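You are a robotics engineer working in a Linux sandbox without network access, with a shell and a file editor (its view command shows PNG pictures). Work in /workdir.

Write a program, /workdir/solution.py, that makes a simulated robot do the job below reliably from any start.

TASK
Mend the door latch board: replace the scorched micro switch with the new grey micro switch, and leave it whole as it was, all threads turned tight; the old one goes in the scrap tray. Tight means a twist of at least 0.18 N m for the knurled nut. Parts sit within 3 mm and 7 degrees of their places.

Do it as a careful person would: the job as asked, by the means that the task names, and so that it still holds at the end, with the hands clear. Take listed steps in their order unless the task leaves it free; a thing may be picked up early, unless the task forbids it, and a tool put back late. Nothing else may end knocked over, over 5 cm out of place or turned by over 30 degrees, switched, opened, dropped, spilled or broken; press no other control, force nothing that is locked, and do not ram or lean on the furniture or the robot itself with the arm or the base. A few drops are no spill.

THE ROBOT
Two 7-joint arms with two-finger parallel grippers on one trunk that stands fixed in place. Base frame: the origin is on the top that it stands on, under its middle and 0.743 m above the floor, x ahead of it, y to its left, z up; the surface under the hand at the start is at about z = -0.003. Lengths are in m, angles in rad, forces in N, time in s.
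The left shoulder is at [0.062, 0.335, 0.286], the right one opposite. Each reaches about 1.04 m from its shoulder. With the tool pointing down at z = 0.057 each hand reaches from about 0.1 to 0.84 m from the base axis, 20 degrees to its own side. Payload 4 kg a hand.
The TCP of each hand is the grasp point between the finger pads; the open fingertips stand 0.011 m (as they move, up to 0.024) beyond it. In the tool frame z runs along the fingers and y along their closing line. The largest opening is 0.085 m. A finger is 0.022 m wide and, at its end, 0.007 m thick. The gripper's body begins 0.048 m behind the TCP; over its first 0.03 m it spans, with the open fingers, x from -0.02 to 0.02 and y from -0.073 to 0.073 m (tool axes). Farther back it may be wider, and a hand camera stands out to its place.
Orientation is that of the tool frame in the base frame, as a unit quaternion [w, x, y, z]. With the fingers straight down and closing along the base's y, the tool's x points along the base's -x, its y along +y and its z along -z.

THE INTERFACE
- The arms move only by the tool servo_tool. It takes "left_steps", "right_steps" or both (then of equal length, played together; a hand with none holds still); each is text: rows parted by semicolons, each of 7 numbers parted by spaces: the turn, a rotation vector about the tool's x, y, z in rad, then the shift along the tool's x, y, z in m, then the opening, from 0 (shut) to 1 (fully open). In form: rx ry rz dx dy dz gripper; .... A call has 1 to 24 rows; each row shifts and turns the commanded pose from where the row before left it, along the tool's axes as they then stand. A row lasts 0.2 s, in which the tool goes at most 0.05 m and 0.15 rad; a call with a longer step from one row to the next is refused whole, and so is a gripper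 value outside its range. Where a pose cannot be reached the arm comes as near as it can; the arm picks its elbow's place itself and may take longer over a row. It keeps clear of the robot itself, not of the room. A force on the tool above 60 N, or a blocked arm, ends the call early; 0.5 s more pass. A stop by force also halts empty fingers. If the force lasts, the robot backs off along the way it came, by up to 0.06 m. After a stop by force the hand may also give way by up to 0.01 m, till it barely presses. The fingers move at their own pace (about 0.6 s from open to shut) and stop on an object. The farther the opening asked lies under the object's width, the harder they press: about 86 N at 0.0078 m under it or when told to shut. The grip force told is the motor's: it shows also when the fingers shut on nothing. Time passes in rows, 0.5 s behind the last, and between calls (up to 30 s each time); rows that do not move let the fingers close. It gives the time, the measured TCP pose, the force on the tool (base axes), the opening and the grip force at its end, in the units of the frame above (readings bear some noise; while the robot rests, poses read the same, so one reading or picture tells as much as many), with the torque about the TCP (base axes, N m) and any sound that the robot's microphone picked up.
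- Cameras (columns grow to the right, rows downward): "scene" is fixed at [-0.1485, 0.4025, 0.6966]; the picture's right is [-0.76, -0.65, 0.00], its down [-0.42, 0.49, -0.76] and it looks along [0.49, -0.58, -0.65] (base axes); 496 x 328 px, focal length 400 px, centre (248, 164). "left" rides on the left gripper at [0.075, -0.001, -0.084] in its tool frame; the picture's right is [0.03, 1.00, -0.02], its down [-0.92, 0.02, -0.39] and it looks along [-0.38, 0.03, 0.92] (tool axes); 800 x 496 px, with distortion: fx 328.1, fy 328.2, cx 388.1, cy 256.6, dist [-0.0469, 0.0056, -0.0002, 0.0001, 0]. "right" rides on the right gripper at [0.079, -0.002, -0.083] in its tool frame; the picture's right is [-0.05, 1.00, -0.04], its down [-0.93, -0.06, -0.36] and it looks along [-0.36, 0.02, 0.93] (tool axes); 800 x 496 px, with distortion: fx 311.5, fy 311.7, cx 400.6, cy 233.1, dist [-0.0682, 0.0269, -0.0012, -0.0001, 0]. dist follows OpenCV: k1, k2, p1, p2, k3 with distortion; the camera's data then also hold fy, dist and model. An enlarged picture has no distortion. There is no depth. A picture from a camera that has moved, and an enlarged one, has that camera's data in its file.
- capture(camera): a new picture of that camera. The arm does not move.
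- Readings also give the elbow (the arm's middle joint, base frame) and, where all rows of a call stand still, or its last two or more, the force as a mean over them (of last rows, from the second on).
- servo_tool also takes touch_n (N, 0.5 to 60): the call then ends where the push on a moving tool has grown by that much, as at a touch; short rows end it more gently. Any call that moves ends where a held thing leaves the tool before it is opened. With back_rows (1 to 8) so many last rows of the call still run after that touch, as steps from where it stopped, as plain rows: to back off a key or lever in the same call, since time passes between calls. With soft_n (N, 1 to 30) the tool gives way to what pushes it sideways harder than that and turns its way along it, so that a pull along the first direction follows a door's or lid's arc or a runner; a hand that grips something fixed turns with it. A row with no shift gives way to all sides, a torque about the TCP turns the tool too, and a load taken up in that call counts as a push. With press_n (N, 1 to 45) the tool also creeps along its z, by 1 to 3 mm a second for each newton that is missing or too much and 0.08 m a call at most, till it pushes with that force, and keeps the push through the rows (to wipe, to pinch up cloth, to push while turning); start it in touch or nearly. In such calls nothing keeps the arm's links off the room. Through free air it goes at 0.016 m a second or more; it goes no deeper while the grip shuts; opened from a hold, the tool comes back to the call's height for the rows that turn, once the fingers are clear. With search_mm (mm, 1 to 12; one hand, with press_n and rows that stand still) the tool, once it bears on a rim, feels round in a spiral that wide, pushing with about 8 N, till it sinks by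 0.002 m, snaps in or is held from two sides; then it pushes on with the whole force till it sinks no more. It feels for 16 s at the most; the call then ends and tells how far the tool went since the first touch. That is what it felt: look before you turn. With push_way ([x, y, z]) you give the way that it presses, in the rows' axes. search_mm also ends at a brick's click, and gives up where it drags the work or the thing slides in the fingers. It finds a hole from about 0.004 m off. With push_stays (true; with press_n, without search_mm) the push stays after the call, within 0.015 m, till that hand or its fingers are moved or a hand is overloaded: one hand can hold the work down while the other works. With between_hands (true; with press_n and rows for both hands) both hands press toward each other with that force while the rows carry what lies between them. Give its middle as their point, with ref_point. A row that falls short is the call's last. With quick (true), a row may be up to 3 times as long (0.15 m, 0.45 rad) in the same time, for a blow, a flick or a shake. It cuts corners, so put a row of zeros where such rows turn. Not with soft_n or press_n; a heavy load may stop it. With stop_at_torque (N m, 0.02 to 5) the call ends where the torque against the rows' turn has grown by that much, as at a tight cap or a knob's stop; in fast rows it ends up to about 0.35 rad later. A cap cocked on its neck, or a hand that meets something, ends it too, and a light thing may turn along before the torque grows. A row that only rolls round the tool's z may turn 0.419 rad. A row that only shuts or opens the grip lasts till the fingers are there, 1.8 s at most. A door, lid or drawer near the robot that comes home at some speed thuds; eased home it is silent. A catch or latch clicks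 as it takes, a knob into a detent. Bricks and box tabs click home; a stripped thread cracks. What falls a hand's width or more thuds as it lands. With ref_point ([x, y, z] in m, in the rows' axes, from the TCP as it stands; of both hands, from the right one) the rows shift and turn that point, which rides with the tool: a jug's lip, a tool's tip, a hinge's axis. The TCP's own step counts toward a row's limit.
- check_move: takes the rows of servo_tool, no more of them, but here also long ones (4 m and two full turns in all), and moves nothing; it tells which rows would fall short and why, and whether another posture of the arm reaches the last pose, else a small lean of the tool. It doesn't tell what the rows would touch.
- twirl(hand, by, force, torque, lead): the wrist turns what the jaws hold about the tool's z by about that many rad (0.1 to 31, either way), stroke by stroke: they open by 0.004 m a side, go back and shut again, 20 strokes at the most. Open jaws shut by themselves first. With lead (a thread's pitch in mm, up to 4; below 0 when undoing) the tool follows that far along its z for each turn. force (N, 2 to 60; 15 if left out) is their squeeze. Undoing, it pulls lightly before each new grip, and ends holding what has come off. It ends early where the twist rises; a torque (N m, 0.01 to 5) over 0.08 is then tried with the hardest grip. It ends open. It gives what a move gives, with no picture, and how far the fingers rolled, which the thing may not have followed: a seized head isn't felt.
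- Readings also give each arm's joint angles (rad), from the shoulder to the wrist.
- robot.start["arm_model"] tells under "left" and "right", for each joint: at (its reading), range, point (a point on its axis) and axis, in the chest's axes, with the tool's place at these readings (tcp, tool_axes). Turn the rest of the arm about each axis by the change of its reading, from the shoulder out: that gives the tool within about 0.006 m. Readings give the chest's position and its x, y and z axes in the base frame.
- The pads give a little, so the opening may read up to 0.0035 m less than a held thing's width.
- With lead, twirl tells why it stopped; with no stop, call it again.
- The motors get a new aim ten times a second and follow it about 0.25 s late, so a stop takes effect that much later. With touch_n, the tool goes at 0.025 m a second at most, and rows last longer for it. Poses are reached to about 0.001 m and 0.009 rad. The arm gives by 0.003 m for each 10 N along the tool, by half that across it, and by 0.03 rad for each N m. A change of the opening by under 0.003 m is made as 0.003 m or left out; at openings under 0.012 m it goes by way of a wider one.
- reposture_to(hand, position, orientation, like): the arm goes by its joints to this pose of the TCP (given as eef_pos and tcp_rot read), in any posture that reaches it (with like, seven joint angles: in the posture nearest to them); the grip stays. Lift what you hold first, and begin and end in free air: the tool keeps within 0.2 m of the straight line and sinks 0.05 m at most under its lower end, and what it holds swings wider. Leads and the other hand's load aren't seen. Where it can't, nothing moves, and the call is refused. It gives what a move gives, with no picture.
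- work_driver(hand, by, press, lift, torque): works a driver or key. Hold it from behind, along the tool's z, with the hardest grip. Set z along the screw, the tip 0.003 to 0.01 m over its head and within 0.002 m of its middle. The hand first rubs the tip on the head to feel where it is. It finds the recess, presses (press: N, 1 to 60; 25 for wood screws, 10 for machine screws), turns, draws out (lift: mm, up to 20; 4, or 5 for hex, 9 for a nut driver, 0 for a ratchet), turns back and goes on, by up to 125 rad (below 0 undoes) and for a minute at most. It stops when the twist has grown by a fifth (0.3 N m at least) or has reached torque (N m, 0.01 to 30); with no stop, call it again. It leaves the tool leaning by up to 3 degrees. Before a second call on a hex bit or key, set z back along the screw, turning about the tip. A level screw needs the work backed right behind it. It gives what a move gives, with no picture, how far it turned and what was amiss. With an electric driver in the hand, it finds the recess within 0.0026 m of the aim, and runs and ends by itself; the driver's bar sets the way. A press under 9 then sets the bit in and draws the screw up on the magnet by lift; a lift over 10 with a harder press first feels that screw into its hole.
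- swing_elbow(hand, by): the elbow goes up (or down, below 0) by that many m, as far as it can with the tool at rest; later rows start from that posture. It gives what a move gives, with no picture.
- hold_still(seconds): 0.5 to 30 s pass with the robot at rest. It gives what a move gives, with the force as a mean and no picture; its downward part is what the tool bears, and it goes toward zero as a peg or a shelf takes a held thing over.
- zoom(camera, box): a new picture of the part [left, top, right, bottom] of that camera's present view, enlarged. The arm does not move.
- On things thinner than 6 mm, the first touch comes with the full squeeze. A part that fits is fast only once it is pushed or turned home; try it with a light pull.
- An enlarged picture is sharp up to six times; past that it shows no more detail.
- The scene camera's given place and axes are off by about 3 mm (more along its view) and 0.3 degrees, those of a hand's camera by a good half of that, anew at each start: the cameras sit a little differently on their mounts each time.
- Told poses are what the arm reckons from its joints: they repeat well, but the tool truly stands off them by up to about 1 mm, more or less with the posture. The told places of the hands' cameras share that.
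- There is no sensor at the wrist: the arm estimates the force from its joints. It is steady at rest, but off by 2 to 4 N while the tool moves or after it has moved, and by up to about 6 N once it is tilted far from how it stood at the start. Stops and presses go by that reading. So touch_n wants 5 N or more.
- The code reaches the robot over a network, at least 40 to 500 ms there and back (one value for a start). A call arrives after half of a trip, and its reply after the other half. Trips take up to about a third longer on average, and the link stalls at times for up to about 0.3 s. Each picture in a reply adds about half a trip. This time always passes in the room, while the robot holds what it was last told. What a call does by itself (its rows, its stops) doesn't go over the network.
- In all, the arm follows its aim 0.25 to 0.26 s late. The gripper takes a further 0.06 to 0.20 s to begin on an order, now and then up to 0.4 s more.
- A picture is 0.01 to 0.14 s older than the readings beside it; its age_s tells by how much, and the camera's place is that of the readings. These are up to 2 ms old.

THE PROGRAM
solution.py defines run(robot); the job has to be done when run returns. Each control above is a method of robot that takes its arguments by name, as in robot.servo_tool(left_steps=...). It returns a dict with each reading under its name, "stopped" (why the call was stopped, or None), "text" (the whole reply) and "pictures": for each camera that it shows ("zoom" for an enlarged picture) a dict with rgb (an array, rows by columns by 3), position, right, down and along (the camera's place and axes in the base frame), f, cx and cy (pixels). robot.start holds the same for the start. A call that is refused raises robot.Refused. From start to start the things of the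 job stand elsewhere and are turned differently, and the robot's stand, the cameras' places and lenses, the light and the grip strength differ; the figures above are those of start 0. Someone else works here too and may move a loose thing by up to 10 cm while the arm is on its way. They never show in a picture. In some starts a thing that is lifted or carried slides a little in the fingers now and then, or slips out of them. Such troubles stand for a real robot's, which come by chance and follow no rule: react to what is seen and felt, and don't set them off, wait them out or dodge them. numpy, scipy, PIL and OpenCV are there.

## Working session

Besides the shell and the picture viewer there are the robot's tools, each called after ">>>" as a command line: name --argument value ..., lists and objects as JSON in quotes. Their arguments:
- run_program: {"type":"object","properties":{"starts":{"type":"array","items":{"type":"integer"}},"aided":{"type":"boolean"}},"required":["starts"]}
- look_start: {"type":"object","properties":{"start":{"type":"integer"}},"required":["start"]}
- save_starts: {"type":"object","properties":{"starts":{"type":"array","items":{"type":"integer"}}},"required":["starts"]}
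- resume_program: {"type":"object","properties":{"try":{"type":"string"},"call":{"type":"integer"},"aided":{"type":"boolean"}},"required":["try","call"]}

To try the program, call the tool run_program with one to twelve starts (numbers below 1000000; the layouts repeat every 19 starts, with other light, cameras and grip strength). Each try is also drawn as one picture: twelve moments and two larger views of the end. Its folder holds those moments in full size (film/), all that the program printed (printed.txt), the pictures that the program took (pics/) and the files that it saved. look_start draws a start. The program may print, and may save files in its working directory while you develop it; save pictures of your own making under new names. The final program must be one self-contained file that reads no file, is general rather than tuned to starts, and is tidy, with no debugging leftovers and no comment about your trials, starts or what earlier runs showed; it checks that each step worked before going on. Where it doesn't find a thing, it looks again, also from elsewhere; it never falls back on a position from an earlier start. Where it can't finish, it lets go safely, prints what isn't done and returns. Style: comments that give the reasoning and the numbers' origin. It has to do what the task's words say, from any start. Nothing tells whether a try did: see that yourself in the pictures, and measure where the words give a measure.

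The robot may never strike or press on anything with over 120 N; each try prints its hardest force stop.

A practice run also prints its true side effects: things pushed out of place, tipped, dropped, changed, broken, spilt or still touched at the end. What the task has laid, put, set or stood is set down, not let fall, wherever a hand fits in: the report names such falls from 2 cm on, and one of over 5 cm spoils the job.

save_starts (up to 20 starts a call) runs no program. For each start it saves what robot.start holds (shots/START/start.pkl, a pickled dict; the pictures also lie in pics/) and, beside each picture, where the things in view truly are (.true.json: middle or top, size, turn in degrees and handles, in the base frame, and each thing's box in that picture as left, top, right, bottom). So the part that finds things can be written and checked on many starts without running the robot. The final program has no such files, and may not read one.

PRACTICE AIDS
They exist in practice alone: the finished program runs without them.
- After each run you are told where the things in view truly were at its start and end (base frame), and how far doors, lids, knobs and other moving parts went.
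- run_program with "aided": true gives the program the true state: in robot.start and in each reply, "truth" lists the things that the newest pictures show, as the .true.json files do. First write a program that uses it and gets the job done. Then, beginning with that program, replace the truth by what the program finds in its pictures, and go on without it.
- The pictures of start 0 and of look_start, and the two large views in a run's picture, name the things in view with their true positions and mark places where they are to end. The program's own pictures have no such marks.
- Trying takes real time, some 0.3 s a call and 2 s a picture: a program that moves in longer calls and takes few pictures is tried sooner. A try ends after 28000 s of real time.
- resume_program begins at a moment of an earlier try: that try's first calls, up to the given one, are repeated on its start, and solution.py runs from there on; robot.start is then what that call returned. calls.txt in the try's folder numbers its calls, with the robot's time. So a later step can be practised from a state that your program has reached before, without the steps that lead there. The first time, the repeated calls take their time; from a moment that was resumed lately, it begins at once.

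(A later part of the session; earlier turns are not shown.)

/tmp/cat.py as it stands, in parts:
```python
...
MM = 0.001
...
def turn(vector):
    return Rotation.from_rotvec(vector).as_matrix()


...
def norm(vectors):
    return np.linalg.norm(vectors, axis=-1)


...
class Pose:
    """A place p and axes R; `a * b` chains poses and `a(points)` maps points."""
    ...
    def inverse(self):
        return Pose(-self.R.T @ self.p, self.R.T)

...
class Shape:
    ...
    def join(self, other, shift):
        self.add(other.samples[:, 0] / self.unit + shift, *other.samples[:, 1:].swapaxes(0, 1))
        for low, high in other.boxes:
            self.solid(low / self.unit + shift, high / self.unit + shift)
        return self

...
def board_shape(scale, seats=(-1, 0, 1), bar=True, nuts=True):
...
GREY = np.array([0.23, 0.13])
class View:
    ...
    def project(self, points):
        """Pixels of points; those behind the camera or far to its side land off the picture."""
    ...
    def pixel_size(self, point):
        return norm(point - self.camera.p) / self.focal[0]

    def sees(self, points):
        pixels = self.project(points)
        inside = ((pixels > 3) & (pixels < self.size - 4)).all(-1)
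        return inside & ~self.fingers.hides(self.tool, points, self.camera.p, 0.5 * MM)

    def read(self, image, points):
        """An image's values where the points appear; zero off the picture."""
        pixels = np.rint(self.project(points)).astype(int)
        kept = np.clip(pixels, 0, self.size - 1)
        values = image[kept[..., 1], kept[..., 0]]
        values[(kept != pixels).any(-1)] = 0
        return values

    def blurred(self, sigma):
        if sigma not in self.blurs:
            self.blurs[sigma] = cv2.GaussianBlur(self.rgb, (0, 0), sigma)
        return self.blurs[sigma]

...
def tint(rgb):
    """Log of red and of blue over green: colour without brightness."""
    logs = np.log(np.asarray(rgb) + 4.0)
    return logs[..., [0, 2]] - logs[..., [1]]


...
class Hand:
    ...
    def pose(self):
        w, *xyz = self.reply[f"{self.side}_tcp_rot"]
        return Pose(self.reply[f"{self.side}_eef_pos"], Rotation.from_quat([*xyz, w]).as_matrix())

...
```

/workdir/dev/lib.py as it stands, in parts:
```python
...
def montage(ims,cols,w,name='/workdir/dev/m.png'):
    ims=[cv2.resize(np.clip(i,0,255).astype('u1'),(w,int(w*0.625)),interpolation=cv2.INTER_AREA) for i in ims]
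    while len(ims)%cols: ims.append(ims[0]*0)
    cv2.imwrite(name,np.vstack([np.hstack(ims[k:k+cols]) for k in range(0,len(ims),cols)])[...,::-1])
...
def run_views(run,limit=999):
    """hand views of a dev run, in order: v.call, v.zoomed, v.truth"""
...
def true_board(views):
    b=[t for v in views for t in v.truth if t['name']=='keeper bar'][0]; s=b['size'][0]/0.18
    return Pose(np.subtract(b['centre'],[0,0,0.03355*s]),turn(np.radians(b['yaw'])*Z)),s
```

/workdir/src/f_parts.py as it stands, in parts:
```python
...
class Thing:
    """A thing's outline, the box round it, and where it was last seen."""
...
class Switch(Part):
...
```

```bash
cd /workdir && cat src/c_view.py dev/lib.py dev/wrap.py; cat /tmp/t11.py
```

```text
# ---------------------------------------------------------------- pictures

# A colour cast shifts all tints alike: in any light, grey lies about this far from the mat's green.
GREY = np.array([0.23, 0.13])


class View:
    """A picture and its camera. A hand's views also know the tool's pose and its fingers."""

    def __init__(self, picture):
        self.rgb = np.asarray(picture["rgb"], np.float32)
        self.size = np.array(self.rgb.shape[1::-1])
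        axes = np.column_stack([picture["right"], picture["down"], picture["along"]])
        self.camera = Pose(picture["position"], turn(turn_of(axes)))
        self.focal = np.array([picture["f"], picture.get("fy") or picture["f"]])
        self.centre = np.array([picture["cx"], picture["cy"]]) - 0.5    # told from the corner
        self.distortion = picture.get("dist")
        self.tool, self.fingers = Pose(), Shape()
        self.blurs = {}

    def project(self, points):
        """Pixels of points; those behind the camera or far to its side land off the picture."""
        local = (points - self.camera.p) @ self.camera.R
        depth = np.maximum(local[..., 2], 1e-6)
        x, y = np.clip(local[..., 0] / depth, -2.2, 2.2), np.clip(local[..., 1] / depth, -2.2, 2.2)
        rr = x * x + y * y
        if self.distortion is not None:
            k1, k2, p1, p2, k3 = self.distortion
            gain = np.where(rr < 4, 1 + rr * (k1 + rr * (k2 + rr * k3)), 2)
            x, y = (x * gain + 2 * p1 * x * y + p2 * (rr + 2 * x * x),
                    y * gain + 2 * p2 * x * y + p1 * (rr + 2 * y * y))
        return np.stack([x, y], axis=-1) * self.focal + self.centre

    def pixel_size(self, point):
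        return norm(point - self.camera.p) / self.focal[0]

    def sees(self, points):
        pixels = self.project(points)
        inside = ((pixels > 3) & (pixels < self.size - 4)).all(-1)
        return inside & ~self.fingers.hides(self.tool, points, self.camera.p, 0.5 * MM)

    def read(self, image, points):
        """An image's values where the points appear; zero off the picture."""
        pixels = np.rint(self.project(points)).astype(int)
        kept = np.clip(pixels, 0, self.size - 1)
        values = image[kept[..., 1], kept[..., 0]]
        values[(kept != pixels).any(-1)] = 0
        return values

    def blurred(self, sigma):
        if sigma not in self.blurs:
            self.blurs[sigma] = cv2.GaussianBlur(self.rgb, (0, 0), sigma)
        return self.blurs[sigma]

    def green(self):
        """The mat's tint in this camera: the greenest large thing right before the robot."""
        bench = lattice(5 * MM, 0.2, 0.3, 0).reshape(-1, 3) + 0.25 * X
        tints = tint(self.read(self.blurred(1), bench[self.sees(bench)]))
        return np.median(tints[np.argsort(tints.sum(1))[:len(tints) // 2]], axis=0)

    def greenish(self):
        """Where the tint is the mat's, give or take less than half of the way to grey."""
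        tints, toward = tint(self.blurred(1)) - self.green, unit(GREY)
        greyer, aside = tints @ toward, tints @ [-toward[1], toward[0]]
        return (greyer > -0.2) & (greyer < 0.115) & (abs(aside) < 0.1)

    def mat(self):
        """Where the bench's mat shows; not in the pads, which mirror its green."""
        mat = self.greenish.astype(np.uint8)
        for low, high in self.fingers.boxes:
            corners = self.project(self.tool(list(itertools.product(*zip(low, high)))))
            cv2.fillConvexPoly(mat, cv2.convexHull(corners.astype(np.int32)), 0)
        return cv2.medianBlur(mat, 5)

    def bare(self):
        """Where nothing stands before the mat. Clear glass shows only by its rim and streaks,
        so whatever a small outline spans does not count as bare."""
        shade = np.log(self.blurred(1).mean(-1) + 4)
        contrast = np.abs(shade - cv2.GaussianBlur(shade, (0, 0), 3))
        inland = cv2.erode(self.mat, np.ones((13, 13)))
        bare = cv2.erode(self.mat, np.ones((3, 3)))
        bare &= 1 - cv2.dilate(inland * (contrast > 0.05), np.ones((5, 5)))
        outlines = cv2.findContours(1 - bare, cv2.RETR_CCOMP, cv2.CHAIN_APPROX_SIMPLE)
        for outline, links in zip(outlines[0], outlines[1][0]):
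            extent = max(cv2.boundingRect(outline)[2:])
            if links[3] < 0 and extent < 200:                       # under 12 px it is grain
                cv2.fillConvexPoly(bare, cv2.convexHull(outline), int(extent < 12))
        return bare

    def outline(self, shape, pose):
        """The samples that show here, their normals in the picture, and their share."""
        points, along = shape.facing(pose, self.camera.p)
        seen = self.sees(points)
        points, along = points[seen], along[seen]
        tangents = unit(self.project(points + 0.1 * MM * along) - self.project(points))
        return points, tangents[:, ::-1] * [1, -1], seen.mean()

    def edges(self, pixels, normals, reach):
        """Offset (px) and strength of the likeliest edge along each normal, within reach."""
        step = 0.5 * 2 ** max(0, int(np.log2(reach / 4)))
        offsets = np.arange(-int(reach / step) - 3, int(reach / step) + 4) * step
        along = normals[:, ::-1] * [-1, 1]
        grid = (pixels[:, None, None] + offsets[:, None, None] * normals[:, None, None]
                + np.arange(-4, 5, 2)[:, None] * step * along[:, None, None])
        grid = grid.astype(np.float32).reshape(len(pixels), -1, 2)
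        colours = cv2.remap(self.blurred(2 * step), grid, None, cv2.INTER_LINEAR,
                            borderMode=cv2.BORDER_REPLICATE)
        profile = colours.reshape(len(pixels), len(offsets), -1, 3).mean(2)
        # A step counts against the brightness there, or the dark nut's edges would be lost.
        slope = norm(profile[:, 2:] - profile[:, :-2]) / np.sqrt(profile[:, 1:-1].mean(-1) + 5)
        before, here, after = slope[:, :-2], slope[:, 1:-1], slope[:, 2:]
        peaks = (here > before) & (here >= after)
        merit = peaks * np.minimum(here, 1.2) * np.exp(-(offsets[2:-2] / reach) ** 2)
        best = np.arange(len(pixels)), merit.argmax(1)
        bend = np.minimum(before - 2 * here + after, -1e-6)
        exact = offsets[2:-2] + peaks * step * (before - after) / (2 * bend)
        return exact[best], np.clip((here * peaks)[best] / 0.6 - 0.35, 0, 1)


def tint(rgb):
    """Log of red and of blue over green: colour without brightness."""
    logs = np.log(np.asarray(rgb) + 4.0)
    return logs[..., [0, 2]] - logs[..., [1]]


def fit(shape, pose, views, reaches, shift, tilt, grow=0.0, axes=np.eye(3)):
    """Draws an outline onto the pictures' edges, looking less far (reaches, mm) each round.

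    shift (mm), tilt (rad), both along `axes`, and grow tell how far the pose and the scale
    may be off. Gives the pose, the scale, and the share of the outline that lies on edges.
    """
    spread = np.array([*np.multiply(shift, MM), *tilt, grow])
    total, scale, score = np.zeros(7), 1.0, 0.0
    for reach in reaches:
        slopes, misses, weights, shares = [], [], [], []
        for view in views:
            points, normals, share = view.outline(shape, pose)
            if len(points) < 10:
                continue
            arms = (points - pose.p) * scale
            pixels = view.project(pose.p + arms)
            grain = max(1.0, shape.error / view.pixel_size(pose.p))
            window = max(2.5, reach * MM / view.pixel_size(pose.p))
            offsets, strengths = view.edges(pixels, normals, window)
            moved = view.project(pose.p + arms[:, None] + 0.1 * MM * np.eye(3)) - pixels[:, None]
            push = np.einsum("nki,ni->nk", moved, normals) / (0.1 * MM * grain)
            slopes.append(np.c_[push @ axes, np.cross(arms, push) @ axes, (arms * push).sum(1)])
            misses.append(offsets / grain)
            weights.append(strengths)
            shares.append(share)
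        if not slopes:
            return pose, scale, 0.0
        slopes = np.concatenate(slopes) * spread
        misses, weights = np.concatenate(misses), np.concatenate(weights)
        step = np.zeros(7)
        for limit in np.geomspace(max(np.abs(misses).max(), 1), 1, 8):    # shed stray edges
            trusted = slopes.T * weights / (1 + ((misses - slopes @ step) / limit) ** 2) ** 2
            step = np.linalg.solve(trusted @ slopes + np.eye(7), trusted @ misses - total)
        total += step
        change = step * spread
        pose = pose.turned(axes @ change[3:6]).moved(axes @ change[:3])
        scale *= 1 + change[6]
        on_edge = np.abs(misses - slopes @ step) < 1.2
        score = float(np.mean(weights * on_edge)) * min(1.0, max(shares) / 0.35)
    return pose, scale, score


def fit_boards(guesses, views, reaches):
    """Fits the whole board from each (pose, scale). Gives the top score and the four best."""
    found = []
    for pose, scale in guesses:
        pose, grown, score = fit(board_shape(scale), pose, views, reaches,
                                 (5, 5, 5 if len(views) > 1 else 2), (0, 0, 0.03), 0.03)
        found.append((score, (pose, scale * grown)))
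    found.sort(key=lambda pair: -pair[0])
    return found[0][0] if found else 0.0, [guess for _, guess in found[:4]]


def match(shape, poses, shifts, view, blur):
    """Tries each pose at every shift against the picture's edges, smeared by `blur` (m).
    Gives (merit, shifted pose) for each pose, as starts for `fit`."""
    sigma = max(1, round(blur / view.pixel_size(poses[0].p)))
    smooth = view.blurred(sigma)
    slopes = np.stack(np.gradient(smooth, axis=(1, 0)), axis=-1)
    slopes *= sigma / np.sqrt(smooth.mean(-1) + 5)[..., None, None]
    found = []
    for pose in poses:
        points, normals, _ = view.outline(shape, pose)
        across = np.einsum("snci,ni->snc", view.read(slopes, points + shifts[:, None]), normals)
        merits = np.sqrt(np.minimum(norm(across), 2)).sum(1) / (len(points) + 20)
        found.append((float(merits.max()), pose.moved(shifts[merits.argmax()])))
    return found


def lattice(step, *halves):
    """Points `step` apart that fill a box with these half sizes."""
    ticks = [np.arange(-round(half / step), round(half / step) + 1) * step for half in halves]
    return np.stack(np.meshgrid(*ticks, indexing="ij"), axis=-1)


def best(pairs):
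    return max(pairs, key=lambda pair: pair[0])


Blob = collections.namedtuple("Blob", "centre long short yaw")


def blobs(views, masks, centre, least, feet):
    """Patches at least `least` wide of the level plane round `centre` that no view's mask
    rules out, without the robot's feet."""
    step = 1.5 * MM
    plane = (centre + lattice(step, 0.5, 0.5, 0)[:, :, 0]).astype(np.float32)
    covered = 1 - np.max([view.read(mask, plane) for view, mask in zip(views, masks)], axis=0)
    for foot in feet:
        covered[norm(plane[..., :2] - foot[:2]) < 0.065] = 0
    disc = cv2.getStructuringElement(cv2.MORPH_ELLIPSE, (int(least / step) | 1,) * 2)
    labels, _ = ndimage.label(cv2.morphologyEx(covered, cv2.MORPH_OPEN, disc))
    found = []
    for label, window in enumerate(ndimage.find_objects(labels), 1):
        points = plane[window][labels[window] == label]
        if not 40 < len(points) < 20000:                            # 1 to 450 square cm
            continue
        middle, sides, degrees = cv2.minAreaRect(points[:, :2] / np.float32(MM))
        yaw = np.radians(degrees + (90 if sides[1] > sides[0] else 0))
        short, long = np.sort(sides) * MM + step
        if any(view.sees(points[::10]).mean() > 0.5 for view in views):
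            found.append(Blob(np.array([*np.multiply(middle, MM), centre[2]]), long, short, yaw))
    return found
import glob,pickle,json,time,sys
open('/tmp/cat.py','w').write(''.join(open(_f).read() for _f in sorted(glob.glob('/workdir/src/*.py')))); exec(compile(open('/tmp/cat.py').read(),'/tmp/cat.py','exec'))
def log(*a): print(*a)
def shown(*a): pass
np.set_printoptions(precision=4,suppress=True,linewidth=160)
def montage(ims,cols,w,name='/workdir/dev/m.png'):
    ims=[cv2.resize(np.clip(i,0,255).astype('u1'),(w,int(w*0.625)),interpolation=cv2.INTER_AREA) for i in ims]
    while len(ims)%cols: ims.append(ims[0]*0)
    cv2.imwrite(name,np.vstack([np.hstack(ims[k:k+cols]) for k in range(0,len(ims),cols)])[...,::-1])
def load(f,corr=None):
    d=pickle.load(open(f,'rb')); v=View(d['pic']); v.d=d
    if 'pose' in d:
        v.tool=Pose(*d['pose']); v.fingers=fingers_shape(d['w'])
        if corr is not None: v.camera=v.camera*corr
    return v
def overlay(v,shape,pose,crop=True):
    im=(255*(v.rgb/255)**0.7).astype('u1'); P,n,_=v.outline(shape,pose); u=v.project(P)
    k=1
    if crop and len(u):
        c=(u.min(0)+u.max(0))/2; h=max((u.max(0)-u.min(0))/[1.6,1])*0.65; k=250/h
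        im=cv2.warpAffine(im,np.array([[k,0,400-k*c[0]],[0,k,250-k*c[1]]]),(800,500)); u=(u-c)*k+[400,250]
    for x in u: cv2.circle(im,tuple(np.round(x*8).astype(int)),14,(255,0,255),-1,cv2.LINE_AA,3)
    return im
def run_views(run,limit=999):
    """hand views of a dev run, in order: v.call, v.zoomed, v.truth"""
    V=pickle.load(open(run+'/views.pkl','rb')); fs=[f for f in sorted(glob.glob(run+'/pics/*.png'),key=lambda f:int(f.split('/')[-1].split('_')[0])) if '000_' not in f and 'scene' not in f]
    out=[]
    for (n,(cp,cR,tp,tR,w,T)),f in list(zip(sorted(V.items()),fs))[:limit]:
        j=f[:-4]+'.json'; import os
        d=json.load(open(j if os.path.exists(j) else run+'/pics/000_left.json')); d=d.get('camera',d) if isinstance(d.get('camera'),dict) else d
        d['rgb']=cv2.imread(f)[...,::-1]; v=View(d); v.camera=Pose(cp,cR); v.tool=Pose(tp,tR); v.fingers=fingers_shape(w); v.call=n; v.zoomed='zoom' in f; v.truth=T; v.file=f; out.append(v)
    return out
def true_board(views):
    b=[t for v in views for t in v.truth if t['name']=='keeper bar'][0]; s=b['size'][0]/0.18
    return Pose(np.subtract(b['centre'],[0,0,0.03355*s]),turn(np.radians(b['yaw'])*Z)),s


# ======== development wrapper (not part of the final program)
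import pickle, time, traceback
np.set_printoptions(precision=3, suppress=True, linewidth=200, legacy='1.25')
_LOG = open('log.txt', 'w'); _S = dict(n=0, truth={}, last=None)
def wrap(a): return (a + np.pi) % (2 * np.pi) - np.pi
def _f(a):
    if isinstance(a, (float, np.floating)): return '%.4g' % a
    if isinstance(a, (list, tuple, np.ndarray)): return '[' + ' '.join(_f(x) for x in np.round(np.ravel(a), 3)) + ']'
    return str(a)
def log(*a): print('   ', *map(_f, a), file=_LOG, flush=True)
def shown(tag, v, shape, pose, score, *more):
    im = (255 * (v.rgb / 255) ** 0.7).astype('u1'); P, n, _ = v.outline(shape, pose)
    for x in v.project(P): cv2.circle(im, tuple(np.round(x * 8).astype(int)), 12, (255, 0, 255), -1, cv2.LINE_AA, 3)
    cv2.putText(im, '%d %s %.2f' % (_S['n'], tag, score), (5, 485), 0, 0.9, (255, 255, 0), 2)
    cv2.imwrite('o%03d_%s.jpg' % (_S['n'], tag.replace(' ', '_')), im[..., ::-1], [cv2.IMWRITE_JPEG_QUALITY, 80])
    lo, hi = shape.samples[:, 0].min(0) * [1, 1, 0], shape.samples[:, 0].max(0); c = pose((lo + hi) / 2)
    key = 'keeper' if tag.startswith('board') or 'bar' in tag else 'nut' if 'nut' in tag else 'tray' if 'tray' in tag else 'micro'
    if tag.startswith('board'): c = pose([0, 0, 33.55 * shape.unit])
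    T = [t for t in _S['truth'] if key in t['name'] and 'centre' in t]; e = ''
    if T and 'near' not in tag:
        t = min(T, key=lambda t: norm(t['centre'] - c)); e = 'ERR %s yaw %.1f/%s tilt %.1f/%s' % (_f(np.round((c - t['centre']) / MM, 1)), np.degrees(wrap(pose.yaw - (np.pi / 2 if key == 'micro' else 0))), t['yaw'], np.degrees(np.arccos(min(1, pose.R[2, 2]))), t['tilt'])
        if tag == 'board': e += ' size %s' % t['size'][0]
    log(tag, 'score %.2f' % score, pose.p, *[np.round(m, 2) for m in more], e)
class _Spy:
    def __init__(s, r): s._r = r; s.start = r.start; s.Refused = r.Refused
    def __getattr__(s, name):
        def call(**k):
            try: r = getattr(s._r, name)(**k)
            except s.Refused as e:
                print('REFUSED', name, e, file=_LOG, flush=True); raise
            _S['n'] += 1
            if r.get('pictures'): _S['truth'] = r.get('truth') or []
            side = 'right' if 'right_steps' in k or k.get('hand') == 'right' else 'left'
            o = {a: b for a, b in k.items() if a not in ('left_steps', 'right_steps', 'hand', 'position', 'orientation', 'like', 'push_way')}
            if name in ('capture', 'zoom'): return r
            if name == 'check_move':
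                if 'short' in r['text'] and side + ' hand would fall short' in r: print(_S['n'], 'check', r['text'][:230], file=_LOG, flush=True)
                return r
            rows = k.get(side + '_steps', '').split(';')
            ex = ['TOUCH' if 'changed by as much' in x else x[:300] for x in r['text'].split('\n') if not x.startswith(('left', 'right', 'chest', 'time'))]
            print(_S['n'], 't%.0f' % r['time_s'], name[:5], side[0], len(rows), rows[-1][-6:-2], o or '', _f(np.array(r[side + '_eef_pos']) * 1e3), 'F', _f(r[side + '_wrist_force']), 'Tz', r[side + '_torque'][2], 'w', r[side + '_gripper_width'], r[side + '_grasp_force'], 'q3,7', _f(np.round(r[side + '_joint angles'][2::4], 2)), 'el', _f(np.round(r[side + '_elbow'], 2)), ex or '', file=_LOG, flush=True)
            return r
        return call
_view = Hand.view; _VIEWS = {}
def _keep(self, *a):
    v = _view(self, *a); _VIEWS[_S['n']] = (v.camera.p, v.camera.R, v.tool.p, v.tool.R, self.width, _S['truth']); return v
Hand.view = _keep
_run = run
def run(robot):
    try: _run(_Spy(robot))
    except Exception:
        print(traceback.format_exc(), file=_LOG, flush=True); print(traceback.format_exc()[-300:])
    finally:
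        log('cpu', time.process_time()); pickle.dump(_VIEWS, open('views.pkl', 'wb'))
exec(open('dev/lib.py').read())
V=[v for v in run_views('runs/029_start212') if 303<v.call<485]
ims=[]; p=np.array([0.081,-0.018,0.002])
for v in V:
    if v.sees(p[None])[0]:
        c=v.project(p); k=v.pixel_size(p)/0.0002
        im=cv2.warpAffine((255*(v.rgb/255)**0.6).astype('u1'),np.array([[k,0,400-k*c[0]],[0,k,250-k*c[1]]]),(800,500))
        cv2.putText(im,'%d %s %d'%(v.call,'z'*v.zoomed,v.read(v.blurred(1),p[None]+[0.008,0,0.004]).max()),(5,60),0,2,(255,255,0),4); ims.append(im)
print(len(V),len(ims))
montage(ims[:36],6,260)
```

```bash
cd /workdir && grep -n "DROPPED\|SETBACK" runs/031_start215/log.txt | cut -c1-260; n=$(grep -n "DROPPED at lift scorched" runs/031_start215/log.txt | cut -d: -f1); sed -n "$((n-4)),$((n+22))p" runs/031_start215/log.txt | cut -c1-230
```

```text
198:    DROPPED at lift second nut 0.006379
199:    SETBACK Trouble('drop at lift second nut') attempt><lambda>>put_aside>unscrew>_lift2
303:    SETBACK Trouble('stopped in row 2 (left hand): the held thing left the tool; the commanded pose is now the measured one') attempt><lambda>>put_aside>park>_lower2>lower>move>follow
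341:    DROPPED at lift scorched switch 0.006647
342:    SETBACK Trouble('drop at lift scorched switch') attempt>scrap_scorched>scrap>take>close_on>_lift2
450:    SETBACK Trouble('the arm fell short of its aim') attempt>recover>find>searches>comb>glimpses>look_down_on>go_over>follow
626:    SETBACK Lost('the scorched switch was not found') attempt>recover>find
774:    SETBACK Trouble('the arm fell short of its aim') attempt>recover>find>searches>comb>glimpses>look_down_on>go_over>follow
921:    SETBACK Lost('the scorched switch was not found') attempt>recover>find
1013:    SETBACK Lost('the scorched switch was not found') attempt>recover>find
354 t630 servo l 3 0.00  [176.2 -129.2 44.4] F [-0.8 -1.2 -2.3] Tz 0.01 w 0.0148 88.4 q3,7 [0.11 -1.15] el [0.12 0.06 0.6] 
355 t631 servo l 2 0.31  [176.2 -129.2 44.3] F [-0.8 -1.2 -2.2] Tz 0.01 w 0.0267 0.3 q3,7 [0.11 -1.15] el [0.12 0.06 0.6] 
356 t632 servo l 2 0.31  [176.5 -129.3 59.7] F [-1.8 -1.1 -2.5] Tz -0.05 w 0.0267 0.1 q3,7 [0.11 -1.15] el [0.11 0.07 0.61] 
357 t633 servo l 2 0.00  [176.5 -129.4 59.7] F [-1.8 -1.1 -2.6] Tz -0.05 w 0.0 70.3 q3,7 [0.11 -1.15] el [0.11 0.07 0.61] 
    DROPPED at lift scorched switch 0.006647
    SETBACK Trouble('drop at lift scorched switch') attempt>scrap_scorched>scrap>take>close_on>_lift2
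358 t634 servo l 3 0.00  [176.5 -129.4 59.7] F [-1.8 -1.1 -2.6] Tz -0.05 w 0.0 70.5 q3,7 [0.11 -1.15] el [0.11 0.07 0.61] 
359 t636 servo l 2 0.14  [176.5 -129.4 59.6] F [-1.8 -1.2 -2.5] Tz -0.06 w 0.0119 0.1 q3,7 [0.11 -1.15] el [0.11 0.07 0.61] 
360 t637 servo l 5 0.14  [176.4 -128.7 90.1] F [-0.2 -1.4 -1.3] Tz 0.23 w 0.0119 0.0 q3,7 [0.12 -1.16] el [0.11 0.08 0.62] 
    go_over 60 135 cost 0.2728 gap [0.139 0.118] route gap [0.054 0.118] top 0.2026 [0.424 -1.3 0.203 -0.009 -0.002 -0.241]
362 t641 servo l 18 1.00  [173.4 -78.8 202.6] F [-1.3 -1 -1.5] Tz 0.3 w 0.0853 0.0 q3,7 [-0.18 -0.06] el [0.11 0.24 0.69] 
    go_over 15 135 cost 0.163 gap [0.076 0.157] route gap [0.076 0.118] top 0.2026 [0.479 -1.201 0.163 -1.609 -0.241 0.009]
365 t646 servo l 19 1.00  [232.7 -117 163] F [0.2 -0.4 -0.5] Tz 0.06 w 0.0853 0.1 q3,7 [-0.55 1.59] el [0.25 0.17 0.62] 
    go_over 46 135 cost 0.5255 gap [0.146 0.075] route gap [0.085 0.075] top 0.38 [0.655 -1.293 0.363 -0.665 -0.149 -0.19]
377 t664 servo l 19 1.00  [239.1 -300.3 362.4] F [-0.4 1 -1.6] Tz 0.35 w 0.0853 0.1 q3,7 [-0.33 0.63] el [0.19 0.06 0.58] 
    go_over 46 135 cost 1.123 gap [0.063 0.048] route gap [0.063 0.047] top 0.38 [0.68 -1.339 0.209 -0.66 -0.148 -0.191]
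380 t667 servo l 10 1.00  [215.8 -331.5 209.7] F [-0.6 -0.4 -0.4] Tz 0.04 w 0.0853 0.0 q3,7 [-0.34 0.64] el [0.2 0.04 0.56] 
    recognise nothing scorched switch [0.11 -0.379 0.003]
    go_over 30 135 cost 0.3673 gap [0.078 0.167] route gap [0.078 0.047] top 0.38 [0.566 -1.112 0.363 -1.081 -0.213 -0.113]
384 t672 servo l 15 1.00  [309.9 -177.2 362.9] F [-2.3 -0.3 -1.4] Tz 0.21 w 0.0853 0.0 q3,7 [-0.43 1.05] el [0.23 0.17 0.64] 
    go_over 90 135 cost 0.1956 gap [0.16 0.188] route gap [0.096 0.167] top 0.38 [0.405 -1.113 0.363 1.103 0.215 -0.109]
387 t678 servo l 24 1.00  [238.5 -33.5 362.2] F [-0.2 -1.1 -0.2] Tz 0.28 w 0.0853 0.1 q3,7 [-0.08 -1.32] el [0.09 0.27 0.7] 
    go_over 0 135 cost 0.393 gap [0.169 0.154] route gap [0.168 0.154] top 0.38 [0.261 -0.72 0.363 -2.176 -0.198 0.137]
390 t683 servo l 24 1.00  [261 126.4 379.7] F [-0.4 -0.9 0.6] Tz 0.07 w 0.0853 0.0 q3,7 [0.02 1.72] el [0.07 0.33 0.71] 
391 t685 servo l 7 1.00  [256 158.3 362.2] F [-0.7 -0.2 0.5] Tz 0.26 w 0.0853 0.0 q3,7 [0.09 2.39] el [0.06 0.34 0.71] 
    go_over 0 135 cost 0.3299 gap [0.269 0.08] route gap [0.182 0.08] top 0.38 [0.48 -1.424 0.363 -2.095 -0.209 0.121]
394 t690 servo l 17 1.00  [130 -144.9 362.9] F [-1.9 0.6 -0.8] Tz 0.24 w 0.0853 0.1 q3,7 [-0.14 2.15] el [0.13 0.14 0.65] 
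```

```bash
cd /workdir && sed -n '444,450p;769,774p' runs/031_start215/log.txt | cut -c1-260; cat > /tmp/t20.py <<'E'
exec(open('dev/lib.py').read())
A=run_views('runs/031_start215',60); 
V=[v for v in A if 345<v.call<372]
print([(v.call,v.zoomed) for v in V])
for v in V[:4]: print(v.call,[(t['name'],t['centre'],t['yaw'],t['tilt']) for t in v.truth if 'micro' in t['name']])
montage([(255*(v.rgb/255)**0.7) for v in V[:6]],3,520)
E
python3 /tmp/t20.py
```

```text
553 check left hand would fall short: row 19, 23 (row 19: the arm would meet the robot's body; short by 0.022 m and 0.035 rad; another posture of the arm reaches the last pose)
554 check left hand would fall short: row 17, 18, 19, 20, 21, 22, 23 (row 17: the arm would meet the robot's body; short by 0.015 m and 0.017 rad; another posture of the arm reaches the last pose)
    go_over 102 135 cost 3.051 gap [0.04 0.096] route gap [0.04 0.042] top 0.38 [0.734 -1.867 0.361 1.198 0.227 -0.387]
556 t978 servo l 24 1.00  [-283.8 73.8 379.2] F [-0.7 -0.7 -0.2] Tz 0.3 w 0.0853 0.0 q3,7 [-0.62 0.46] el [0.02 0.24 0.69] 
557 t986 servo l 24 1.00  [-188.8 -326.8 378.1] F [0.3 0.2 -2.3] Tz 0.13 w 0.0853 0.1 q3,7 [0.93 -0.85] el [-0.14 0.09 0.57] 
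558 t987 servo l 2 1.00  [-187.2 -326.6 359.7] F [0.2 0 -1.6] Tz 0.11 w 0.0853 0.0 q3,7 [0.92 -0.84] el [-0.14 0.09 0.56] 
    SETBACK Trouble('the arm fell short of its aim') attempt>recover>find>searches>comb>glimpses>look_down_on>go_over>follow
1075 check left hand would fall short: row 5, 6, 7, 8, 18, 19, 20, 21, 22, 23 (row 5: the arm would meet the robot's body; short by 0.016 m and 0.035 rad; another posture of the arm reaches the last pose)
    go_over 117 135 cost 5.618 gap [0.039 0.087] route gap [0.039 0.019] top 0.38 [0.755 -1.875 0.361 1.731 0.248 -0.445]
1077 t1688 servo l 24 1.00  [-267.9 85.9 380.4] F [0.7 1.2 -0.2] Tz 0.09 w 0.0853 0.0 q3,7 [-0.07 0.38] el [0.02 0.29 0.7] 
1078 t1694 servo l 24 1.00  [-201.4 -337.9 380.6] F [0.4 1.2 -0.1] Tz 0.22 w 0.0853 0.0 q3,7 [0.72 -1.4] el [-0.13 0.09 0.58] 
1079 t1698 servo l 5 1.00  [-169.8 -382.2 382.4] F [1.9 -0.2 0.4] Tz -0.15 w 0.0853 0.0 q3,7 [1.79 -1.48] el [-0.16 0.03 0.49] ['the left upper arm leant on something, up to 11 N']
    SETBACK Trouble('the arm fell short of its aim') attempt>recover>find>searches>comb>glimpses>look_down_on>go_over>follow
[(347, True), (350, True), (363, False), (366, False), (367, True), (368, True), (369, True), (370, True), (371, True)]
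347 [('red micro switch', [0.183, -0.086, 0.017], 176.0, 0), ('grey micro switch', [-0.016, -0.291, 0.002], 75.0, 0), ('blue micro switch', [0.176, -0.175, 0.017], 176.0, 0), ('scorched micro switch', [0.179, -0.13, 0.017], 176.0, 0)]
350 [('red micro switch', [0.183, -0.086, 0.017], 176.0, 0), ('grey micro switch', [-0.016, -0.291, 0.002], 75.0, 0), ('blue micro switch', [0.176, -0.175, 0.017], 176.0, 0), ('scorched micro switch', [0.179, -0.13, 0.017], 176.0, 0)]
363 [('red micro switch', [0.183, -0.086, 0.017], 176.0, 0), ('grey micro switch', [-0.016, -0.291, 0.002], 75.0, 0), ('blue micro switch', [0.176, -0.175, 0.017], 176.0, 0), ('scorched micro switch', [0.18, -0.131, 0.017], 176.0, 0)]
366 [('red micro switch', [0.183, -0.086, 0.017], 176.0, 0), ('grey micro switch', [-0.016, -0.291, 0.002], 75.0, 0), ('blue micro switch', [0.176, -0.175, 0.017], 176.0, 0), ('scorched micro switch', [0.18, -0.131, 0.017], 176.0, 0)]
```

View /workdir/dev/m.png

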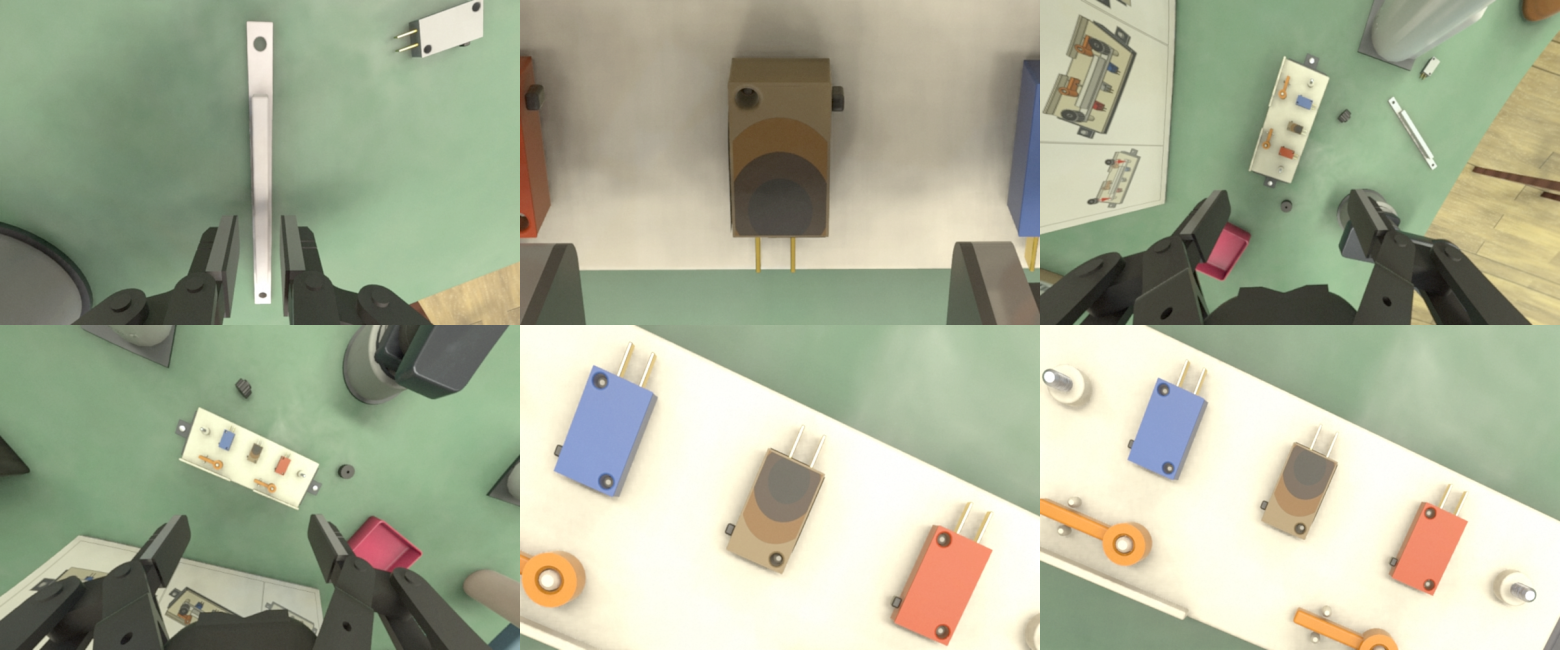

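```bash
cd /workdir && cat /tmp/t15.py; cat > /tmp/t21.py <<'E'
exec(open('dev/lib.py').read())
import os
for run in sorted(glob.glob('runs/028_*')+glob.glob('runs/029_*')+['runs/031_start215']):
    A=run_views(run,60); bp,s=true_board(A)
    gz,gw=A[0].green,A[1].green
    board=Thing('b',board_shape(s),bp)
    t=[t for v in A for t in v.truth if 'scorched' in t['name']][0]
    loc=bp.inverse()(t['centre'])
    sw=Switch('s',board,s,round(loc[0]/s/0.04752))
    # the board may be flipped in true_board
    if abs((np.degrees(sw.pose.yaw)-90-t['yaw']+180)%360-180)>90: sw.pose=sw.pose*Pose(R=turn(np.pi*Z))
    out=[]
    for v in A:
        tt=[x for x in v.truth if 'scorched' in x['name']]
        if not v.zoomed or not tt or norm(np.subtract(tt[0]['centre'],t['centre']))>0.002 or v.pixel_size(sw.pose.p)>0.0005: continue
        v.green=gz
        P=sw.pose(np.array([(4,10,10.1),(0,3,10.1),(0,-10,10.1)])*s*MM)
        if not v.sees(P).all(): continue
        c=v.read(v.blurred(2),P)
        out.append('%d: %s %s|%s'%(v.call,c.max(1).astype(int),np.round(tint(c[0])-gz-GREY,2),np.round(tint(c[1])-gz-GREY,2)))
    print(run[5:],' ; '.join(out[:4]))
E
python3 /tmp/t21.py
```

```text
exec(open('dev/lib.py').read())
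import os, multiprocessing as mp, warnings; warnings.simplefilter('ignore')
def one(r):
    A=run_views(r); tb,s=true_board(A)
    g={True:A[0].green,False:A[1].green}
    for v in A: v.green=g[v.zoomed]
    board=Thing('b',board_shape(s,(),False,False),tb)
    Zs=[v for v in A if v.zoomed and 0.2<v.camera.p[2]<0.37][:2]
    bar=Bar(board,s); nuts=[Nut('n',board,s,k) for k in (-1,1)]
    for n in nuts: n.note_colour(Zs,bar)
    c=[t for v in A for t in v.truth if t['name'].startswith('scorched')][0]['centre']
    old=Switch('o',board,s,round(tb.inverse()(c)[0]/s/MM/SEAT_PITCH)); old.note_colour(Zs,bar)
    parts={'knurled nut':min(nuts,key=lambda n:n.colour.max()),'keeper bar':bar,'scorched micro switch':old,'grey micro switch':Switch('n',board,s,0)}
    F={k:[] for k in parts}
    for v in A:
        if v.camera.p[2]>0.36: continue
        for t in v.truth:
            p=parts.get(t['name'])
            if p and t['tilt']<5 and ('switch' not in t['name'] or not board.covers(t['centre'])):
                R=turn(np.radians(t['yaw']+90*('switch' in t['name']))*Z); pose=Pose(t['centre']-R@p.middle,R); P=pose(p.body(0.13))
                if v.sees(P).all(): F[t['name']].append(v.read(p.may_show(v),P).mean())
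    return r[5:],*['%s %d %s'%(k[:5],len(f),np.sort(f)[:3].round(2)) for k,f in F.items()]
with mp.Pool(4) as p:
    for x in p.map(one,sorted(glob.glob('runs/02[89]_start*'))): print(*x)
028_start101 29: [100 198  53] [ 0.06 -0.17]|[-0.02  0.  ] ; 33: [ 54 134  33] [ 0.11 -0.22]|[-0.01 -0.01] ; 227: [ 66 133  33] [ 0.07 -0.22]|[-0.   -0.01] ; 233: [ 66 116  57] [ 0.05 -0.14]|[-0.   -0.02]
028_start104 29: [ 85 164  48] [ 0.12 -0.31]|[ 0.03 -0.07] ; 33: [ 51 104  31] [ 0.15 -0.39]|[ 0.05 -0.08] ; 220: [44 91 29] [ 0.16 -0.39]|[ 0.03 -0.08] ; 226: [35 84 62] [ 0.2 -0.6]|[ 0.04 -0.08]
028_start201 52: [ 92 178  47] [ 0.17 -0.19]|[ 0.04 -0.01] ; 236: [ 51 106  35] [ 0.2  -0.28]|[ 0.06 -0.02] ; 255: [55 52 33] [ 0.27 -0.39]|[ 0.39 -0.49]
028_start202 33: [123 206  71] [ 0.16 -0.17]|[ 0.08 -0.01] ; 218: [ 66 142  41] [ 0.17 -0.18]|[ 0.1  -0.02] ; 237: [61 53 42] [ 0.19 -0.3 ]|[ 0.36 -0.52]
028_start203 30: [ 87 172  49] [ 0.18 -0.18]|[ 0.07 -0.04] ; 215: [ 49 105  29] [ 0.22 -0.17]|[ 0.09 -0.06] ; 235: [56 53 36] [ 0.29 -0.28]|[ 0.43 -0.37]
028_start204 29: [ 64 113  35] [ 0.23 -0.21]|[ 0.11 -0.01] ; 33: [ 89 126  52] [ 0.2  -0.15]|[ 0.09 -0.02] ; 92: [ 75 139  44] [ 0.22 -0.19]|[0.1 0. ] ; 96: [103 172  61] [ 0.2  -0.14]|[ 0.09 -0.01]
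028_start206 29: [102 185  57] [ 0.19 -0.23]|[ 0.04 -0.06] ; 215: [ 52 102  26] [ 0.23 -0.31]|[ 0.05 -0.08] ; 234: [57 54 30] [ 0.27 -0.32]|[ 0.41 -0.45]
028_start209 29: [ 92 183  55] [ 0.22 -0.09]|[ 0.08 -0.02] ; 33: [ 50 117  30] [ 0.25 -0.13]|[ 0.09 -0.03] ; 213: [ 54 132  35] [ 0.26 -0.15]|[ 0.09 -0.04] ; 232: [46 43 28] [ 0.32 -0.19]|[ 0.44 -0.26]
029_start204 29: [ 79 118  44] [ 0.21 -0.16]|[ 0.11 -0.01] ; 33: [ 89 118  49] [ 0.2  -0.16]|[ 0.1  -0.02] ; 212: [52 82 33] [ 0.21 -0.19]|[ 0.11 -0.02] ; 218: [44 73 81] [ 0.24 -0.28]|[ 0.09 -0.01]
029_start210 29: [ 86 159  50] [ 0.14 -0.3 ]|[ 0.05 -0.09] ; 33: [ 53 112  33] [ 0.15 -0.32]|[ 0.05 -0.1 ] ; 222: [45 83 22] [ 0.19 -0.32]|[ 0.06 -0.13] ; 228: [43 47 99] [ 0.21 -0.55]|[ 0.08 -0.17]
029_start211 32: [106 186  67] [ 0.19 -0.08]|[ 0.08 -0.01] ; 249: [ 51 112  30] [ 0.22 -0.13]|[ 0.09 -0.02] ; 268: [46 44 37] [ 0.26 -0.22]|[ 0.41 -0.32]
029_start212 29: [ 99 239  59] [ 0.12 -0.1 ]|[0.01 0.07] ; 212: [ 51 143  37] [ 0.14 -0.17]|[0.02 0.06] ; 231: [44 41 29] [ 0.16 -0.24]|[ 0.34 -0.37]
029_start213 33: [ 90 158  50] [0.2  0.03]|[0.09 0.1 ] ; 298: [ 49 102  29] [0.22 0.03]|[0.1 0.1] ; 317: [41 37 16] [ 0.26 -0.1 ]|[ 0.5  -0.19]
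029_start214 30: [ 95 206  51] [ 0.15 -0.28]|[ 0.02 -0.01] ; 323: [ 61 144  43] [ 0.15 -0.27]|[ 0.02 -0.02] ; 342: [59 54 28] [ 0.21 -0.51]|[ 0.42 -1.02]
029_start215 29: [136 232  70] [ 0.15 -0.17]|[0.04 0.06] ; 33: [ 70 150  37] [ 0.18 -0.29]|[0.05 0.06] ; 223: [ 77 171  46] [ 0.15 -0.21]|[0.05 0.06] ; 242: [72 66 43] [ 0.18 -0.3 ]|[ 0.35 -0.53]
029_start216 29: [111 236  73] [ 0.15 -0.13]|[ 0.07 -0.06] ; 218: [ 67 155  52] [ 0.17 -0.16]|[ 0.08 -0.06] ; 233: [ 88 191  60] [ 0.15 -0.12]|[ 0.08 -0.06] ; 236: [ 92 199  62] [ 0.15 -0.13]|[ 0.08 -0.06]
029_start217 36: [112 223  67] [ 0.17 -0.15]|[0.05 0.05] ; 215: [ 57 139  41] [ 0.18 -0.16]|[0.06 0.04] ; 231: [126  86  40] [ 0.22 -0.34]|[ 0.38 -0.45] ; 234: [62 60 45] [ 0.24 -0.31]|[ 0.36 -0.46]
029_start218 29: [ 89 203  56] [ 0.07 -0.14]|[-0.01  0.02] ; 33: [ 49 138  28] [ 0.1  -0.24]|[-0.01  0.01] ; 220: [ 38 119  25] [ 0.11 -0.22]|[-0.  0.] ; 226: [ 59 135  45] [ 0.05 -0.13]|[-0. -0.]
031_start215 30: [130 227  67] [ 0.14 -0.18]|[0.03 0.07] ; 34: [ 76 153  42] [ 0.13 -0.19]|[0.04 0.07] ; 330: [ 74 167  48] [ 0.16 -0.23]|[0.04 0.06] ; 350: [77 70 45] [ 0.17 -0.3 ]|[ 0.35 -0.52]
```

```bash
cd /workdir && for r in 217 203; do grep -n "DROPPED\|SETBACK" runs/031_start$r/log.txt | cut -c1-200; done; cat > /tmp/t22.py <<'E'
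exec(open('dev/lib.py').read())
ims=[]
for run,p in (('runs/031_start217',(0.603,-0.019,0.020)),('runs/031_start203',(0.212,0.050,0.032))):
    A=run_views(run,150); p=np.array(p); n=0
    for v in A:
        tt=[t for t in v.truth if 'nut' in t['name'] and norm(t['centre']-p)<0.004]
        if tt and v.zoomed and v.sees(p[None])[0] and n<3:
            n+=1; print(run,v.call,tt[0]['centre'],tt[0]['tilt'],tt[0]['size'])
            c=v.project(p); k=v.pixel_size(p)/0.00016
            im=cv2.warpAffine((255*(v.rgb/255)**0.7).astype('u1'),np.array([[k,0,400-k*c[0]],[0,k,250-k*c[1]]]),(800,500))
            cv2.putText(im,'%d'%v.call,(5,60),0,2,(255,255,0),4); ims.append(im)
    bp,s=true_board(A); print(bp.p,s,bp.inverse()(p)/s/MM)
montage(ims,3,520)
E
python3 /tmp/t22.py
```

```text
109:    DROPPED at lift first nut 0.005437
110:    SETBACK Trouble('drop at lift first nut') attempt><lambda>>put_aside>unscrew>_lift2
223:    SETBACK Lost('the first nut was not found') attempt>recover>find
395:    DROPPED at lift second nut 0.009074
396:    SETBACK Trouble('drop at lift second nut') attempt><lambda>>put_aside>unscrew>_lift2
523:    DROPPED at lift scorched switch 0.009534
524:    SETBACK Trouble('drop at lift scorched switch') attempt>scrap_scorched>scrap>take>close_on>_lift2
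628:    DROPPED at lower new switch [0.002 0.001 -0]
629:    SETBACK Trouble('drop at lower new switch') attempt><lambda>>fit_in>_lower2
685:    DROPPED at lower keeper bar [0 -0.001 -0]
686:    SETBACK Trouble('drop at lower keeper bar') attempt><lambda>>fit_in>_lower2
717:    DROPPED at lower first nut [-0.004 -0.001 -0]
718:    SETBACK Trouble('drop at lower first nut') attempt><lambda>>fit_in>_lower2
840:    SETBACK Lost('the first nut was not found') attempt>recover>find
961:    SETBACK Lost('the first nut was not found') attempt>recover>find
1148:    SETBACK Lost('the first nut was not found') attempt><lambda>>fit_in>take>find
106:    DROPPED at lift first nut 0.006266
107:    SETBACK Trouble('drop at lift first nut') attempt><lambda>>put_aside>unscrew>_lift2
313:    DROPPED at lift scorched switch 0.007147
314:    SETBACK Trouble('drop at lift scorched switch') attempt>scrap_scorched>scrap>take>close_on>_lift2
401:    DROPPED at lower new switch [0.002 0.001 -0]
402:    SETBACK Trouble('drop at lower new switch') attempt><lambda>>fit_in>_lower2
510:    DROPPED at lower second nut [0.003 -0.002 0]
511:    SETBACK Trouble('drop at lower second nut') attempt><lambda>>fit_in>_lower2
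656:    SETBACK Lost('the second nut was not found') attempt>recover>find
822:    SETBACK Lost('the second nut was not found') attempt>recover>find
987:    SETBACK Lost('the second nut was not found') attempt>recover>find
[ 0.534   0.003  -0.0085] 1.088888888888889 [-64.3379  16.86    26.2031]
runs/031_start203 555 [0.212, 0.05, 0.032] 180 [0.025, 0.024, 0.016]
runs/031_start203 556 [0.212, 0.05, 0.032] 180 [0.025, 0.024, 0.016]
runs/031_start203 558 [0.212, 0.05, 0.032] 180 [0.025, 0.024, 0.016]
[ 0.235   0.127  -0.0003] 1.0222222222222221 [64.89   44.3797 31.5935]
```

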